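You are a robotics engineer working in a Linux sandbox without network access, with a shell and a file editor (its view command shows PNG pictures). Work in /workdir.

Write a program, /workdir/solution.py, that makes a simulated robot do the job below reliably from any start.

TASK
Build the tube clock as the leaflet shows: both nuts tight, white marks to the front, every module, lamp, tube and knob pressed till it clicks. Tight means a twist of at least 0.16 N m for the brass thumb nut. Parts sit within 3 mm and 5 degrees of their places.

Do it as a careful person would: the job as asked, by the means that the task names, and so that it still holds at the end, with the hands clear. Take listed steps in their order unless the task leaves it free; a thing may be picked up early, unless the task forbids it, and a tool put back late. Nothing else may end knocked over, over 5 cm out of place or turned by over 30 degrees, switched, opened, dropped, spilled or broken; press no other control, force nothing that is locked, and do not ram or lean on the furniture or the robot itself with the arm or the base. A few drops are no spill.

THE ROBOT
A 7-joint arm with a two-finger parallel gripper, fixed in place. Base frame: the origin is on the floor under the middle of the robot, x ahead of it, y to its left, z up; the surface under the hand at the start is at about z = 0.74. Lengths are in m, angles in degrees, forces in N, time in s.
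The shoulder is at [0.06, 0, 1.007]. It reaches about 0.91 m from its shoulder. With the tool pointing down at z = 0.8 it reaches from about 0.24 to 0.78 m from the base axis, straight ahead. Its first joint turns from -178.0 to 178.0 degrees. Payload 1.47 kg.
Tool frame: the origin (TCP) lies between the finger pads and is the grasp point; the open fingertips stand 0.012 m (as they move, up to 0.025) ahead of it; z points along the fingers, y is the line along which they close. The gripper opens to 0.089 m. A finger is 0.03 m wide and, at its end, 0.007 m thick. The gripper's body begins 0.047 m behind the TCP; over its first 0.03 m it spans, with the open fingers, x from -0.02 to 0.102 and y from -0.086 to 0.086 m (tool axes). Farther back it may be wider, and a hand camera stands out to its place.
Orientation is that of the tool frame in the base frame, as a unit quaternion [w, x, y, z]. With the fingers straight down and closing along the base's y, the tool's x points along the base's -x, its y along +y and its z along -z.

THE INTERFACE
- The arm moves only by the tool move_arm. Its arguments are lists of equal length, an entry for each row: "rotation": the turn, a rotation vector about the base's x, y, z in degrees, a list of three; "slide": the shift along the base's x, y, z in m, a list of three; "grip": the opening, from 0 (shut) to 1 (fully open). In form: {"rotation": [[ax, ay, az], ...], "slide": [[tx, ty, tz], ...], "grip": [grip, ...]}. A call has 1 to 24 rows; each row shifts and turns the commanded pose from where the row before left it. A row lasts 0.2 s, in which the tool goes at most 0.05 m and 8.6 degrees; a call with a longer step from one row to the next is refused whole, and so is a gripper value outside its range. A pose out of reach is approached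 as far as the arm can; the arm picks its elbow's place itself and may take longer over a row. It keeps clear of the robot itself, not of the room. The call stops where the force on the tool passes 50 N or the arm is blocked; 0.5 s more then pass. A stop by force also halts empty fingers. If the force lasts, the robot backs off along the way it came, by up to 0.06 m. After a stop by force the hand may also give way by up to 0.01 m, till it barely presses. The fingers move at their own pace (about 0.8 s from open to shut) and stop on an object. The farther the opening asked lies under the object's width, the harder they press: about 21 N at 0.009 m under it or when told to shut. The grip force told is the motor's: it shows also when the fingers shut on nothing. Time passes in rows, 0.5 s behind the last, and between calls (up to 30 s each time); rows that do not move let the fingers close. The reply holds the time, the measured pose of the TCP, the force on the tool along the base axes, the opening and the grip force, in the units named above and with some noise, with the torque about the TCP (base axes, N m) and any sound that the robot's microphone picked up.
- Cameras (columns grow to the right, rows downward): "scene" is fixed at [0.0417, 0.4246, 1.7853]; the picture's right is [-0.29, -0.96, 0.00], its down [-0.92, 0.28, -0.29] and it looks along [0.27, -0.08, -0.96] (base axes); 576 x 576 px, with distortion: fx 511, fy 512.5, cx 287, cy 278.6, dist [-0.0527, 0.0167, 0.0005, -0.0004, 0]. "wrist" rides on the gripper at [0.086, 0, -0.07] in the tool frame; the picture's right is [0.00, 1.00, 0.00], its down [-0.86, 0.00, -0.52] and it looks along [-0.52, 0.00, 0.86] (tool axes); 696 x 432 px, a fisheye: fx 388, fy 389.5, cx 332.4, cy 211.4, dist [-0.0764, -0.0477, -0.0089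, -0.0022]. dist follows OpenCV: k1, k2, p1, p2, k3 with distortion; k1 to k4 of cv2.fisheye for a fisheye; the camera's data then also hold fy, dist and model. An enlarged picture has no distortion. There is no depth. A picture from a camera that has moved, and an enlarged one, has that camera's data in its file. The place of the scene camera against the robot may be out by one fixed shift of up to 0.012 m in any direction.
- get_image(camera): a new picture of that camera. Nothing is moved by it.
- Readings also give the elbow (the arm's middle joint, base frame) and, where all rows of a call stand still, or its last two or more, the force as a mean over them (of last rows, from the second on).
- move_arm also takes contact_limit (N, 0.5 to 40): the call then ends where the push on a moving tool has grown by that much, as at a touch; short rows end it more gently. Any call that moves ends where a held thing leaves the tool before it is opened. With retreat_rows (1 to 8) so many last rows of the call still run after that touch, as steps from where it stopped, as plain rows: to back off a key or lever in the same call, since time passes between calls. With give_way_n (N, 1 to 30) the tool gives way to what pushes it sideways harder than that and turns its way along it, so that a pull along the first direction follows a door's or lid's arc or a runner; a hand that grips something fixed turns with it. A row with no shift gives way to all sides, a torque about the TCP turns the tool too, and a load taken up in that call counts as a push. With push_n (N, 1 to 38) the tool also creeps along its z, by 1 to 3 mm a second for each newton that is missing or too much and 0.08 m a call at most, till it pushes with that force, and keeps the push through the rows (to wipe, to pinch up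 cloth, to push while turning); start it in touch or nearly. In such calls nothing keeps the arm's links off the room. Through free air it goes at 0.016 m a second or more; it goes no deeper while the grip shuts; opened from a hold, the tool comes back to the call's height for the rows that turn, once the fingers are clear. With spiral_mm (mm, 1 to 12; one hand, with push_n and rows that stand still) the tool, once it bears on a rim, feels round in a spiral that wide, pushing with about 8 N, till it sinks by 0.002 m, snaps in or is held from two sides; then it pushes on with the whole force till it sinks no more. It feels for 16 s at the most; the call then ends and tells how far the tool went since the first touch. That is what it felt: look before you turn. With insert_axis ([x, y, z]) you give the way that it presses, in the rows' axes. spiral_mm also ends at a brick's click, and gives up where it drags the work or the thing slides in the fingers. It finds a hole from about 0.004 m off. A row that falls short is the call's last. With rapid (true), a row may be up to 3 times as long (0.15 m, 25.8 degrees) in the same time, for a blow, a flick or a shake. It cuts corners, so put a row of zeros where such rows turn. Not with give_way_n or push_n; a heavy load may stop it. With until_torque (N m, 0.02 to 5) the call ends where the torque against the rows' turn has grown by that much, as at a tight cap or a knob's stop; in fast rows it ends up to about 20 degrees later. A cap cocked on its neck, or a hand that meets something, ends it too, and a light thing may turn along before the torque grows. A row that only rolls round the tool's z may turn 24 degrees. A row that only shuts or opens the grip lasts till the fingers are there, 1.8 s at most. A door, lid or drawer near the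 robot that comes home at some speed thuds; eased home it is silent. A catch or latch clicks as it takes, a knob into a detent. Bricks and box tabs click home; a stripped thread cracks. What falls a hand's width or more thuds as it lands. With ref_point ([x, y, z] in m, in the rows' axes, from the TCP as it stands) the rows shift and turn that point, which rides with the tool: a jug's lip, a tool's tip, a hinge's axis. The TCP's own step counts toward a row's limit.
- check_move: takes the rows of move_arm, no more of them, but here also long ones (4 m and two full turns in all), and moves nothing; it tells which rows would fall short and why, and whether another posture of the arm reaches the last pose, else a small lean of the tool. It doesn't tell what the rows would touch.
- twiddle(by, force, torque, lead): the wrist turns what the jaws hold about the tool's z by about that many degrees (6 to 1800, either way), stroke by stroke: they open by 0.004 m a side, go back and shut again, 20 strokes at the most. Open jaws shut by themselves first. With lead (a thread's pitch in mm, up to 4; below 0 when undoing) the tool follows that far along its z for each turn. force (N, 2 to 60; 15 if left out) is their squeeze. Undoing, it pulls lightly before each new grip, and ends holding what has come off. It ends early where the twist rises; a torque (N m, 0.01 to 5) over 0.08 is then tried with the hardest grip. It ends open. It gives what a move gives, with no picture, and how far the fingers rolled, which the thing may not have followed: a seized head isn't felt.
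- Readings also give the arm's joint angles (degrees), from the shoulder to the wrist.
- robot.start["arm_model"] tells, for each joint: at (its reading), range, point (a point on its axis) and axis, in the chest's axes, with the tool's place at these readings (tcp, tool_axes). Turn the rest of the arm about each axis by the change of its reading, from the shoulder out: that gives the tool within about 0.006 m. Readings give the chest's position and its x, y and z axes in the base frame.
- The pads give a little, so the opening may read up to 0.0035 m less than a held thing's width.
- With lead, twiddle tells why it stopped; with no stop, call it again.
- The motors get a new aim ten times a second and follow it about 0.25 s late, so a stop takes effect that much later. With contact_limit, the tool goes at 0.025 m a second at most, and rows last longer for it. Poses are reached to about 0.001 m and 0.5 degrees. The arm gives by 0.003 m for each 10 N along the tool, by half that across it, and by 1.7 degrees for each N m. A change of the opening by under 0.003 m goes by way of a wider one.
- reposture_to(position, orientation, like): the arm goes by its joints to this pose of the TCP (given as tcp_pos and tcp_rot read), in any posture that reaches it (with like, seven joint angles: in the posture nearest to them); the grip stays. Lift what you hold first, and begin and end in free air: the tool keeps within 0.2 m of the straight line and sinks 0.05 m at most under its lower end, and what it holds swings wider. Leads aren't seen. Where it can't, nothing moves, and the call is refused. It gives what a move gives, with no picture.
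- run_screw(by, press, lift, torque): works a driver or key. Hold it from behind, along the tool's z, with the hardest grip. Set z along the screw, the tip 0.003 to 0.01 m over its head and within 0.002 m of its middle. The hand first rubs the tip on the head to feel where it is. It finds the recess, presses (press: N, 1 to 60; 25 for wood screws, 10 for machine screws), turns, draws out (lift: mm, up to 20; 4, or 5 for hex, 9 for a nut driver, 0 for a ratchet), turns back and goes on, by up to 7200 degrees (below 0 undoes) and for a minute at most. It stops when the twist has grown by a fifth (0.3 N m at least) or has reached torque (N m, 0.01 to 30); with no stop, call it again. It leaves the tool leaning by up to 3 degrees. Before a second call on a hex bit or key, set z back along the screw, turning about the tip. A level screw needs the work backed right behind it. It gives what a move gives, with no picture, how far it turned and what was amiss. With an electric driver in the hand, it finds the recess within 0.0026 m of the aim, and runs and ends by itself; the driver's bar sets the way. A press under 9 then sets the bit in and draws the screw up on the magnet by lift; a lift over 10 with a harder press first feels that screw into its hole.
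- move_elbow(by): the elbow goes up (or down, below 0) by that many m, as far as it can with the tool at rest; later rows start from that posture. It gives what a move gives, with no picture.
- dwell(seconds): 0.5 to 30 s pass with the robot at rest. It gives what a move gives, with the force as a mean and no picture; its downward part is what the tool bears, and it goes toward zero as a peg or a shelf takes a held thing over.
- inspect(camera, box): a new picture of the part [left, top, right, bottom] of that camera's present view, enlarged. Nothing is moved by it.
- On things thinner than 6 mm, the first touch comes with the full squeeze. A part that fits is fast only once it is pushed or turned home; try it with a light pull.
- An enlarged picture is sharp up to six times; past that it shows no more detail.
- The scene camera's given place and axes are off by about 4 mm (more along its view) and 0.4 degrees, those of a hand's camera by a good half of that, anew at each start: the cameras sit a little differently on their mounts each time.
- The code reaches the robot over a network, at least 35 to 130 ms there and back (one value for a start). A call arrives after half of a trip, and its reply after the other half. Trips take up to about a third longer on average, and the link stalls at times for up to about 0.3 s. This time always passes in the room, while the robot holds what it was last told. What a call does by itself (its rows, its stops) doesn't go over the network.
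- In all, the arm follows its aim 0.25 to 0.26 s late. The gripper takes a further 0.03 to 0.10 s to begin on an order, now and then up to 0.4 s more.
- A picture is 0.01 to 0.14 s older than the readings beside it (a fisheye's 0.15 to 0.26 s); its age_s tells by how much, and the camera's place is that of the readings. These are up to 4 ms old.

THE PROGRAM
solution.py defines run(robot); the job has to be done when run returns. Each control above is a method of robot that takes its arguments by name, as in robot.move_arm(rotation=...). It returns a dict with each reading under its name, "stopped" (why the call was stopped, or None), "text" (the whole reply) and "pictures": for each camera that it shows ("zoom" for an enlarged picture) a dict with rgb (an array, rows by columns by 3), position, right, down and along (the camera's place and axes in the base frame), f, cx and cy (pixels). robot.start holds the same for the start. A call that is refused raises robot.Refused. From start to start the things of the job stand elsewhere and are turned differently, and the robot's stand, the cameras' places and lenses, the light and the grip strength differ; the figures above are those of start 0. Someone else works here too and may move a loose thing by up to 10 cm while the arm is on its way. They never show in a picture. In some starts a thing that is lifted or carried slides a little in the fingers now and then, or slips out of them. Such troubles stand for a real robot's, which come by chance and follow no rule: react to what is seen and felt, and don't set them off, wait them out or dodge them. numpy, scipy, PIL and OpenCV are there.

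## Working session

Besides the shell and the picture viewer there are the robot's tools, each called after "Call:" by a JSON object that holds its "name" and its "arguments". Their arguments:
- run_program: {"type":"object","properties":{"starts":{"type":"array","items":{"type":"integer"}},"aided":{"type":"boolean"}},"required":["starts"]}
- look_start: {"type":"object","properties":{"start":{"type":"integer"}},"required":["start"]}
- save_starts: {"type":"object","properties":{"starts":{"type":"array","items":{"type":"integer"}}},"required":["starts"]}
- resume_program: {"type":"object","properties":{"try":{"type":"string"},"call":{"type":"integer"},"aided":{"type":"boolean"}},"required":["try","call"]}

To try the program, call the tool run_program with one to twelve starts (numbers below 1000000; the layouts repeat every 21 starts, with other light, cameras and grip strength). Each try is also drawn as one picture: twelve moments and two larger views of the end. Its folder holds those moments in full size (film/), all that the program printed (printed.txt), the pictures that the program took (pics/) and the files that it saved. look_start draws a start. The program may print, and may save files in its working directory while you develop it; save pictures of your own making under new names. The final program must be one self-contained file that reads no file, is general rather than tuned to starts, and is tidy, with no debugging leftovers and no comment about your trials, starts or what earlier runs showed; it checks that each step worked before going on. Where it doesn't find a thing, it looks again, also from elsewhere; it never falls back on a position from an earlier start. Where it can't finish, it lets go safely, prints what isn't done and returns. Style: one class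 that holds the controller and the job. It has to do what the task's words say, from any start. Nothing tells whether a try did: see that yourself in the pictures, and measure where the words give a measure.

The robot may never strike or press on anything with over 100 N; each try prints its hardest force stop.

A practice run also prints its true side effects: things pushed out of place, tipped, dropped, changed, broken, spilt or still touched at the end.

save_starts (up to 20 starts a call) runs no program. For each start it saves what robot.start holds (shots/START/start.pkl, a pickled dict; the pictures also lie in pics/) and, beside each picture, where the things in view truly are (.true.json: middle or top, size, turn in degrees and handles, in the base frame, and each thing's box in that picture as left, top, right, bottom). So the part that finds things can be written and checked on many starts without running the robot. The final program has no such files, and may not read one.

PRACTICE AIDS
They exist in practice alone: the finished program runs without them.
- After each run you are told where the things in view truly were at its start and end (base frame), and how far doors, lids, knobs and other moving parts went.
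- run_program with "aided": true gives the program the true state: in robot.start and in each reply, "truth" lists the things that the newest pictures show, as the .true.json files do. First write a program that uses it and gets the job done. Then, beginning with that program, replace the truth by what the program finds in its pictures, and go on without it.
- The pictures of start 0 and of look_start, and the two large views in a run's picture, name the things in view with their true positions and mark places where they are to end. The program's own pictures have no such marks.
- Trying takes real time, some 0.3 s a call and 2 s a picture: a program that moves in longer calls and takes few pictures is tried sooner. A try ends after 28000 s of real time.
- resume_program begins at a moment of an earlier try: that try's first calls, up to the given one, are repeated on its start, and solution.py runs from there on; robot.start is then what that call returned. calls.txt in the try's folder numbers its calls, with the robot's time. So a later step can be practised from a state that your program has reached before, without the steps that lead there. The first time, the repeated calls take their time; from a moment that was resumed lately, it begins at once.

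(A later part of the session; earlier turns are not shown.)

View /workdir/tmp/a.png

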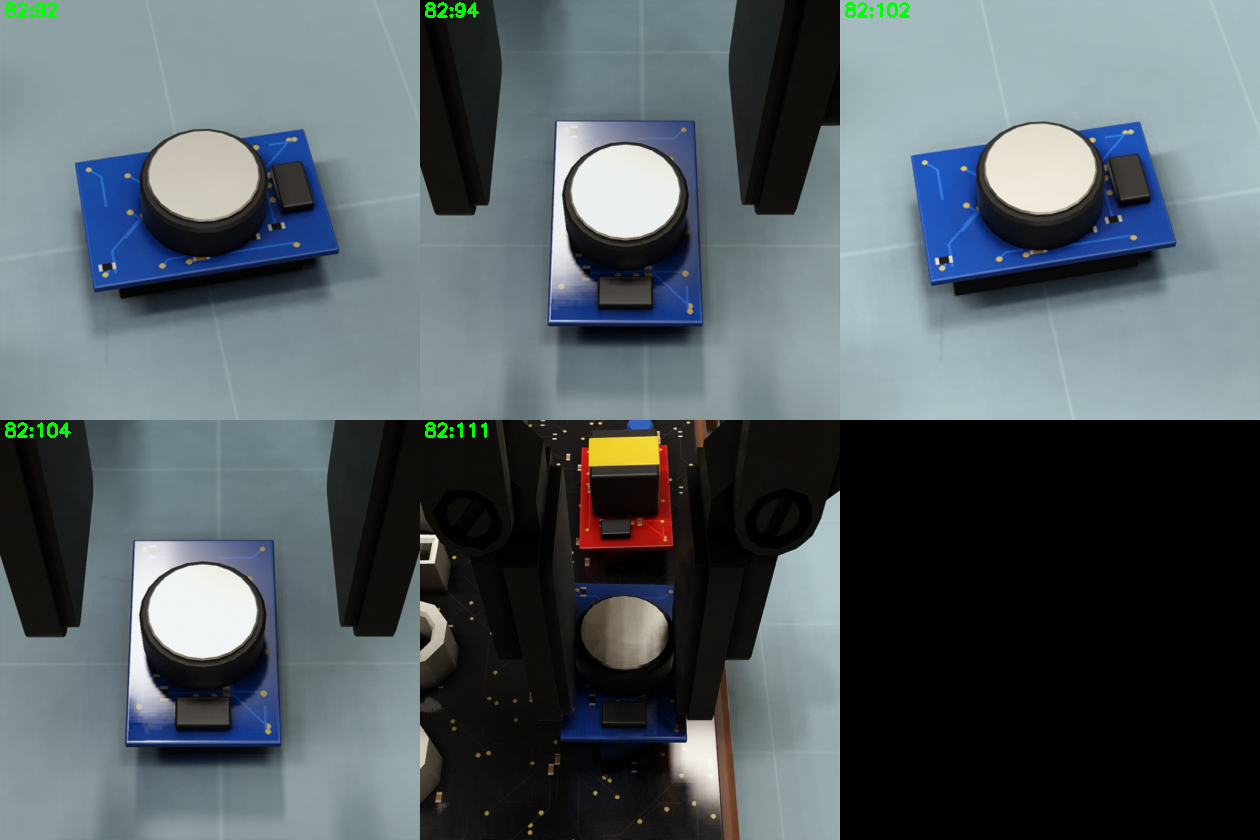

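```bash
cd /workdir && cp solution.py tmp/final_039.py && cmp solution.py runs/039_start82/solution.py && cp -r src src_bak11 && md5sum tmp/final_039.py && cat > solution.py <<'EOF'
def run(robot):
    print(robot.start["text"])
    print("STOPPED:", robot.start.get("stopped"))
EOF
```

```text
585c89cc10d61a43e4c450fa685337d4  tmp/final_039.py
```

Call:
{"name": "resume_program", "arguments": {"try": "039_start82", "call": 98}}

```text
start 82: the program ran to its end; ended at 265 s after 0 calls; force stops 1, the hardest at 50 N; side effects: clock timer is still touched; picture: runs/040_start82/film.png
truly, at the start (base frame, m): brass spacer middle [0.054, 0.499, 0.759], turned 21.0 degrees; brass spacer middle [-0.02, 0.608, 0.759], turned 107.0 degrees; gold fascia middle [0.281, 0.309, 0.768], turned -45.0 degrees; brass thumb nut middle [0.457, 0.111, 0.76], turned -136.0 degrees; brass thumb nut middle [0.502, 0.092, 0.76], turned -45.0 degrees; digit tube middle [0.194, 0.576, 0.793], turned -45.0 degrees; digit tube middle [0.105, 0.579, 0.765], turned -50.0 degrees; digit tube middle [0.103, 0.668, 0.793], turned -95.0 degrees; digit tube middle [0.548, 0.223, 0.793], turned -25.0 degrees; digit tube middle [0.594, 0.177, 0.793], turned -115.0 degrees; digit tube middle [0.64, 0.131, 0.793], turned -45.0 degrees; colon lamp middle [0.053, 0.612, 0.787], turned -45.0 degrees; colon lamp middle [0.583, 0.081, 0.787], turned -45.0 degrees; red power module middle [0.255, 0.643, 0.768], turned -45.0 degrees; blue timer module middle [0.191, 0.707, 0.766], turned 45.0 degrees; yellow receiver module middle [0.612, 0.26, 0.762], turned -26.0 degrees
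truly, at the end (base frame, m): brass spacer middle [0.054, 0.499, 0.759], turned 21.0 degrees; brass spacer middle [-0.02, 0.608, 0.759], turned 107.0 degrees; gold fascia middle [0.281, 0.309, 0.768], turned -45.0 degrees; brass thumb nut middle [0.458, 0.111, 0.76], turned -136.0 degrees; brass thumb nut middle [0.502, 0.092, 0.76], turned -45.0 degrees; digit tube middle [0.194, 0.576, 0.793], turned -45.0 degrees; digit tube middle [0.149, 0.623, 0.793], turned 77.0 degrees; digit tube middle [0.103, 0.668, 0.793], turned -95.0 degrees; digit tube middle [0.548, 0.223, 0.793], turned -25.0 degrees; digit tube middle [0.594, 0.177, 0.793], turned -115.0 degrees; digit tube middle [0.64, 0.131, 0.793], turned -45.0 degrees; colon lamp middle [0.053, 0.612, 0.787], turned -45.0 degrees; colon lamp middle [0.583, 0.081, 0.787], turned -45.0 degrees; red power module middle [0.35, 0.48, 0.79], turned -44.0 degrees; blue timer module middle [0.191, 0.708, 0.766], turned 45.0 degrees; yellow receiver module middle [0.612, 0.26, 0.762], turned -26.0 degrees
clock: 264.7
tcp_pos: [0.1941, 0.7079, 0.8012]
tcp_rot: [-0.025, 0.923, 0.38, 0.059]
wrist_force: [0.3, 0.1, 1.6]
mean force: [-0.43, -1.88, 5.45]
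ft_torque: [-0.02, 0.01, 0.01]
width: 0.0001
grip_force: 22.5
joint angles: [81.7, 58.2, -2.4, 57.5, -2.6, 58.2, 37.0]
elbow: [0.1043, 0.2733, 1.1187]
joints allow a turn about the tool's z of: [150.0, -230.0]
chest position: [-0.0001, 0.0, 1.007]
chest axes: [[1.0, 0.0, 0.0], [0.0, 1.0, 0.0], [0.0, 0.0, 1.0]]
stops so far: 1, the hardest at 50 N
stopped in row 1: the force on the tool passed its limit at 50 N (the readings are from after the stop); the commanded pose is now the measured one
STOPPED: stopped in row 1: the force on the tool passed its limit at 50 N (the readings are from after the stop); the commanded pose is now the measured one
```

Call:
{"name": "resume_program", "arguments": {"try": "039_start82", "call": 97}}

```text
start 82: the program ran to its end; ended at 263 s after 0 calls; force stops 0; side effects: clock timer is still touched; picture: runs/041_start82/film.png
truly, at the start (base frame, m): brass spacer middle [0.054, 0.499, 0.759], turned 21.0 degrees; brass spacer middle [-0.02, 0.608, 0.759], turned 107.0 degrees; gold fascia middle [0.281, 0.309, 0.768], turned -45.0 degrees; brass thumb nut middle [0.457, 0.111, 0.76], turned -136.0 degrees; brass thumb nut middle [0.502, 0.092, 0.76], turned -45.0 degrees; digit tube middle [0.194, 0.576, 0.793], turned -45.0 degrees; digit tube middle [0.105, 0.579, 0.765], turned -50.0 degrees; digit tube middle [0.103, 0.668, 0.793], turned -95.0 degrees; digit tube middle [0.548, 0.223, 0.793], turned -25.0 degrees; digit tube middle [0.594, 0.177, 0.793], turned -115.0 degrees; digit tube middle [0.64, 0.131, 0.793], turned -45.0 degrees; colon lamp middle [0.053, 0.612, 0.787], turned -45.0 degrees; colon lamp middle [0.583, 0.081, 0.787], turned -45.0 degrees; red power module middle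 [0.255, 0.643, 0.768], turned -45.0 degrees; blue timer module middle [0.191, 0.707, 0.766], turned 45.0 degrees; yellow receiver module middle [0.612, 0.26, 0.762], turned -26.0 degrees
truly, at the end (base frame, m): brass spacer middle [0.054, 0.499, 0.759], turned 21.0 degrees; brass spacer middle [-0.02, 0.608, 0.759], turned 107.0 degrees; gold fascia middle [0.281, 0.309, 0.768], turned -45.0 degrees; brass thumb nut middle [0.458, 0.111, 0.76], turned -136.0 degrees; brass thumb nut middle [0.502, 0.092, 0.76], turned -45.0 degrees; digit tube middle [0.194, 0.576, 0.793], turned -45.0 degrees; digit tube middle [0.149, 0.623, 0.793], turned 77.0 degrees; digit tube middle [0.103, 0.668, 0.793], turned -95.0 degrees; digit tube middle [0.548, 0.223, 0.793], turned -25.0 degrees; digit tube middle [0.594, 0.177, 0.793], turned -115.0 degrees; digit tube middle [0.64, 0.131, 0.793], turned -45.0 degrees; colon lamp middle [0.053, 0.612, 0.787], turned -45.0 degrees; colon lamp middle [0.583, 0.081, 0.787], turned -45.0 degrees; red power module middle [0.35, 0.48, 0.79], turned -44.0 degrees; blue timer module middle [0.191, 0.707, 0.766], turned 45.0 degrees; yellow receiver module middle [0.612, 0.26, 0.762], turned -26.0 degrees
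clock: 262.9
tcp_pos: [0.1932, 0.7084, 0.7972]
tcp_rot: [-0.026, 0.921, 0.384, 0.06]
wrist_force: [0.1, 0.6, 0.8]
mean force: [-0.19, 0.06, 0.09]
ft_torque: [0.01, 0.01, 0.01]
width: 0.0229
grip_force: 3.7
joint angles: [81.8, 58.5, -2.4, 57.7, -2.7, 57.7, 36.8]
elbow: [0.1043, 0.2733, 1.1167]
joints allow a turn about the tool's z of: [150.0, -230.0]
chest position: [-0.0001, 0.0, 1.007]
chest axes: [[1.0, 0.0, 0.0], [0.0, 1.0, 0.0], [0.0, 0.0, 1.0]]
STOPPED: None
```

```bash
cd /workdir && cp tmp/final_039.py solution.py && md5sum solution.py
```

```text
585c89cc10d61a43e4c450fa685337d4  solution.py
```

```bash
cd /workdir && cmp solution.py tmp/final_039.py && for d in runs/039_start*; do echo $d twiddles: $(grep twiddle $d/calls.txt | cut -d' ' -f1 | tr '\n' ' '); done
```

```text
runs/039_start107 twiddles: 269 340
runs/039_start114 twiddles: 249 254 325
runs/039_start77 twiddles: 224 295
runs/039_start78 twiddles: 271 342
runs/039_start79 twiddles: 358 429
runs/039_start80 twiddles: 225 296
runs/039_start81 twiddles: 311 382
runs/039_start82 twiddles: 259 330
runs/039_start83 twiddles: 289 360
runs/039_start85 twiddles: 246 318
```

Call:
{"name": "run_program", "arguments": {"starts": [84,90,95], "aided": false}}

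```text
start 84: the program ran to its end; ended at 1088 s after 523 calls; force stops 0; side effects: none; picture: runs/042_start84/film.png
truly, at the start (base frame, m): brass spacer middle [0.148, 0.54, 0.759], turned 58.0 degrees; brass spacer middle [0.292, 0.62, 0.759], turned -37.0 degrees; gold fascia middle [0.245, 0.344, 0.768], turned -45.0 degrees; brass thumb nut middle [0.424, 0.17, 0.76], turned -45.0 degrees; brass thumb nut middle [0.467, 0.127, 0.76], turned -45.0 degrees; digit tube middle [0.159, 0.612, 0.793], turned -45.0 degrees; digit tube middle [0.075, 0.61, 0.765], turned 135.0 degrees; digit tube middle [0.067, 0.704, 0.793], turned -95.0 degrees; digit tube middle [0.513, 0.258, 0.793], turned -25.0 degrees; digit tube middle [0.559, 0.212, 0.793], turned -115.0 degrees; digit tube middle [0.605, 0.166, 0.793], turned -45.0 degrees; colon lamp middle [0.018, 0.647, 0.787], turned -45.0 degrees; colon lamp middle [0.548, 0.117, 0.787], turned -45.0 degrees; red power module middle [0.219, 0.679, 0.768], turned -45.0 degrees; blue timer module middle [0.155, 0.742, 0.766], turned 45.0 degrees; yellow receiver module middle [0.581, 0.293, 0.762], turned 163.0 degrees
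truly, at the end (base frame, m): gold fascia middle [0.322, 0.422, 0.792], turned -45.0 degrees; brass thumb nut middle [0.43, 0.315, 0.802], turned -148.0 degrees; brass thumb nut middle [0.215, 0.529, 0.802], turned -134.0 degrees; digit tube middle [0.242, 0.503, 0.817], turned -47.0 degrees; digit tube middle [0.267, 0.477, 0.817], turned -45.0 degrees; digit tube middle [0.31, 0.435, 0.817], turned -45.0 degrees; digit tube middle [0.403, 0.341, 0.817], turned -45.0 degrees; digit tube middle [0.378, 0.367, 0.817], turned -45.0 degrees; digit tube middle [0.335, 0.409, 0.817], turned -45.0 degrees; colon lamp middle [0.289, 0.456, 0.811], turned -45.0 degrees; colon lamp middle [0.357, 0.388, 0.811], turned -45.0 degrees; red power module middle [0.314, 0.515, 0.79], turned -45.0 degrees; blue timer module middle [0.365, 0.464, 0.787], turned -46.0 degrees; yellow receiver module middle [0.416, 0.414, 0.788], turned -45.0 degrees; cream setting knob middle [0.267, 0.562, 0.797], turned 3.0 degrees; cream setting knob middle [0.463, 0.367, 0.797], turned 127.0 degrees
The clock is built.

start 90: the program ran to its end; ended at 1089 s after 512 calls; force stops 0; side effects: none; picture: runs/042_start90/film.png
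truly, at the start (base frame, m): brass spacer middle [0.04, 0.448, 0.759], turned 153.0 degrees; brass spacer middle [-0.033, 0.453, 0.747], turned -34.0 degrees; gold fascia middle [0.21, 0.309, 0.768], turned -45.0 degrees; brass thumb nut middle [0.371, 0.125, 0.76], turned -100.0 degrees; brass thumb nut middle [0.431, 0.092, 0.76], turned -45.0 degrees; digit tube middle [0.124, 0.576, 0.793], turned -45.0 degrees; digit tube middle [0.078, 0.622, 0.793], turned -10.0 degrees; digit tube middle [0.032, 0.668, 0.793], turned -95.0 degrees; digit tube middle [0.519, 0.259, 0.776], turned -27.0 degrees; digit tube middle [0.523, 0.177, 0.793], turned -115.0 degrees; digit tube middle [0.569, 0.131, 0.793], turned -45.0 degrees; colon lamp middle [-0.018, 0.612, 0.787], turned -45.0 degrees; colon lamp middle [0.513, 0.081, 0.787], turned -45.0 degrees; red power module middle [0.184, 0.644, 0.768], turned -45.0 degrees; blue timer module middle [0.12, 0.707, 0.766], turned 45.0 degrees; yellow receiver module middle [0.545, 0.283, 0.767], turned -45.0 degrees
truly, at the end (base frame, m): gold fascia middle [0.288, 0.386, 0.792], turned -45.0 degrees; brass thumb nut middle [0.395, 0.279, 0.802], turned 157.0 degrees; brass thumb nut middle [0.18, 0.494, 0.802], turned -107.0 degrees; digit tube middle [0.207, 0.467, 0.817], turned -45.0 degrees; digit tube middle [0.233, 0.442, 0.817], turned -45.0 degrees; digit tube middle [0.275, 0.4, 0.817], turned -45.0 degrees; digit tube middle [0.368, 0.306, 0.817], turned -45.0 degrees; digit tube middle [0.343, 0.332, 0.817], turned -46.0 degrees; digit tube middle [0.3, 0.374, 0.817], turned -45.0 degrees; colon lamp middle [0.254, 0.421, 0.811], turned -46.0 degrees; colon lamp middle [0.322, 0.353, 0.811], turned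 -44.0 degrees; red power module middle [0.279, 0.48, 0.79], turned -44.0 degrees; blue timer module middle [0.33, 0.429, 0.787], turned -46.0 degrees; yellow receiver module middle [0.381, 0.378, 0.788], turned -45.0 degrees; cream setting knob middle [0.428, 0.332, 0.797], turned 7.0 degrees; cream setting knob middle [0.233, 0.527, 0.797], turned 128.0 degrees
Trying again: the knob is no longer where it was.
The clock is built.

start 95: the program ran to its end; ended at 1032 s after 493 calls; force stops 0; side effects: none; picture: runs/042_start95/film.png
truly, at the start (base frame, m): brass spacer middle [-0.003, 0.584, 0.759], turned -131.0 degrees; brass spacer middle [0.148, 0.544, 0.759], turned 25.0 degrees; gold fascia middle [0.21, 0.309, 0.768], turned -45.0 degrees; brass thumb nut middle [0.416, 0.135, 0.76], turned -27.0 degrees; brass thumb nut middle [0.431, 0.092, 0.76], turned -45.0 degrees; digit tube middle [0.124, 0.576, 0.793], turned -45.0 degrees; digit tube middle [0.078, 0.622, 0.793], turned -10.0 degrees; digit tube middle [0.032, 0.668, 0.793], turned -95.0 degrees; digit tube middle [0.477, 0.223, 0.793], turned -25.0 degrees; digit tube middle [0.523, 0.177, 0.793], turned -115.0 degrees; digit tube middle [0.569, 0.131, 0.793], turned -45.0 degrees; colon lamp middle [-0.018, 0.612, 0.787], turned -45.0 degrees; colon lamp middle [0.513, 0.081, 0.787], turned -45.0 degrees; red power module middle [0.184, 0.644, 0.768], turned -45.0 degrees; blue timer module middle [0.142, 0.699, 0.761], turned -129.0 degrees; yellow receiver module middle [0.544, 0.283, 0.767], turned -45.0 degrees
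truly, at the end (base frame, m): gold fascia middle [0.288, 0.387, 0.792], turned -45.0 degrees; brass thumb nut middle [0.395, 0.279, 0.802], turned -99.0 degrees; brass thumb nut middle [0.181, 0.494, 0.802], turned -93.0 degrees; digit tube middle [0.208, 0.467, 0.817], turned -45.0 degrees; digit tube middle [0.233, 0.442, 0.817], turned -45.0 degrees; digit tube middle [0.275, 0.399, 0.817], turned -45.0 degrees; digit tube middle [0.368, 0.306, 0.817], turned -45.0 degrees; digit tube middle [0.343, 0.331, 0.817], turned -45.0 degrees; digit tube middle [0.301, 0.374, 0.817], turned -45.0 degrees; colon lamp middle [0.254, 0.421, 0.811], turned -46.0 degrees; colon lamp middle [0.322, 0.353, 0.811], turned -44.0 degrees; red power module middle [0.279, 0.48, 0.79], turned -45.0 degrees; blue timer module middle [0.331, 0.429, 0.788], turned -44.0 degrees; yellow receiver module middle [0.382, 0.378, 0.789], turned -45.0 degrees; cream setting knob middle [0.428, 0.331, 0.797], turned -22.0 degrees; cream setting knob middle [0.233, 0.527, 0.797], turned 21.0 degrees
The clock is built.
```

```bash
cd /workdir && python - <<'EOF'
import glob,cv2,numpy as np
ims=[]
for d in sorted(glob.glob('runs/039_start*'))+sorted(glob.glob('runs/042_start*')):
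    fs=sorted(glob.glob(d+'/pics/*_zoom.png'))[-2:]
    for f in fs:
        im=cv2.resize(cv2.imread(f),(400,400),interpolation=cv2.INTER_AREA)[70:330].copy()
        cv2.putText(im,d.split('start')[1],(4,18),0,.6,(0,255,0),2); ims.append(im)
while len(ims)%4: ims.append(ims[0]*0)
cv2.imwrite('tmp/a.png',np.vstack([np.hstack(ims[i:i+4]) for i in range(0,len(ims),4)]))
EOF
cmp solution.py runs/042_start95/solution.py && cmp solution.py runs/039_start107/solution.py && echo same; grep -n "open(\|pickle\|truth\|imwrite\|DEV\|^import\|^from\|^class " solution.py; for d in runs/042_start*; do echo $d twiddles: $(grep twiddle $d/calls.txt | cut -d' ' -f1 | tr '\n' ' '); done
```

```text
same
10:import contextlib
11:import functools
12:import itertools
13:from types import SimpleNamespace as Record
15:import cv2
16:import numpy as np
17:from scipy.spatial import ConvexHull
18:from scipy.spatial.transform import Rotation
1233:class Trouble(Exception):
1237:class ClockBuilder:
runs/042_start84 twiddles: 266 337
runs/042_start90 twiddles: 237 308
runs/042_start95 twiddles: 228 299
```

View /workdir/tmp/a.png

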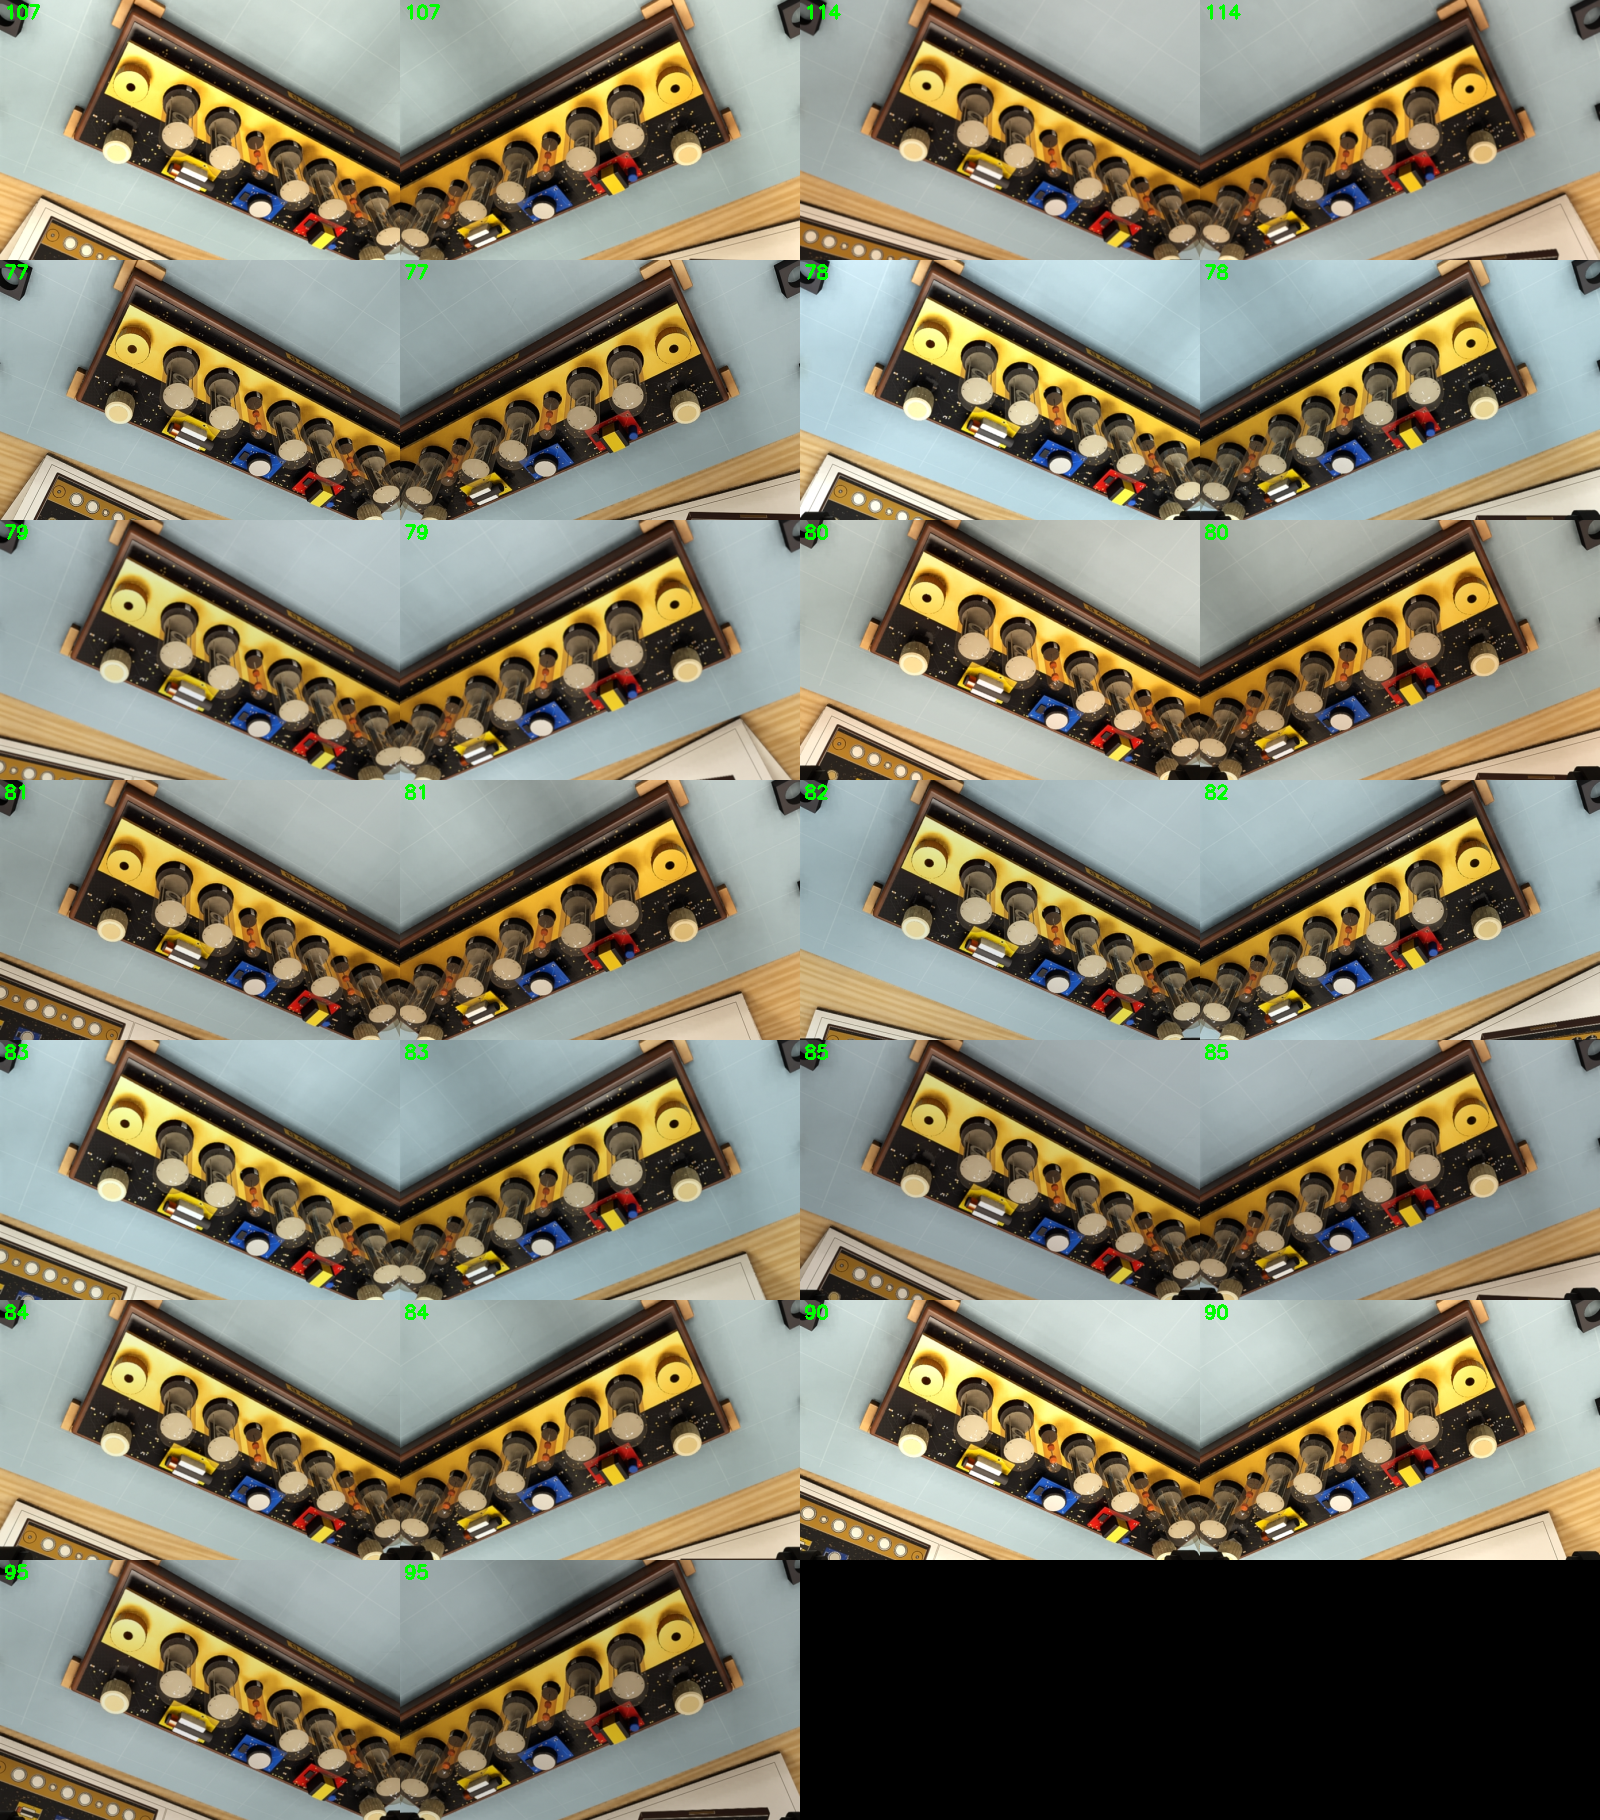

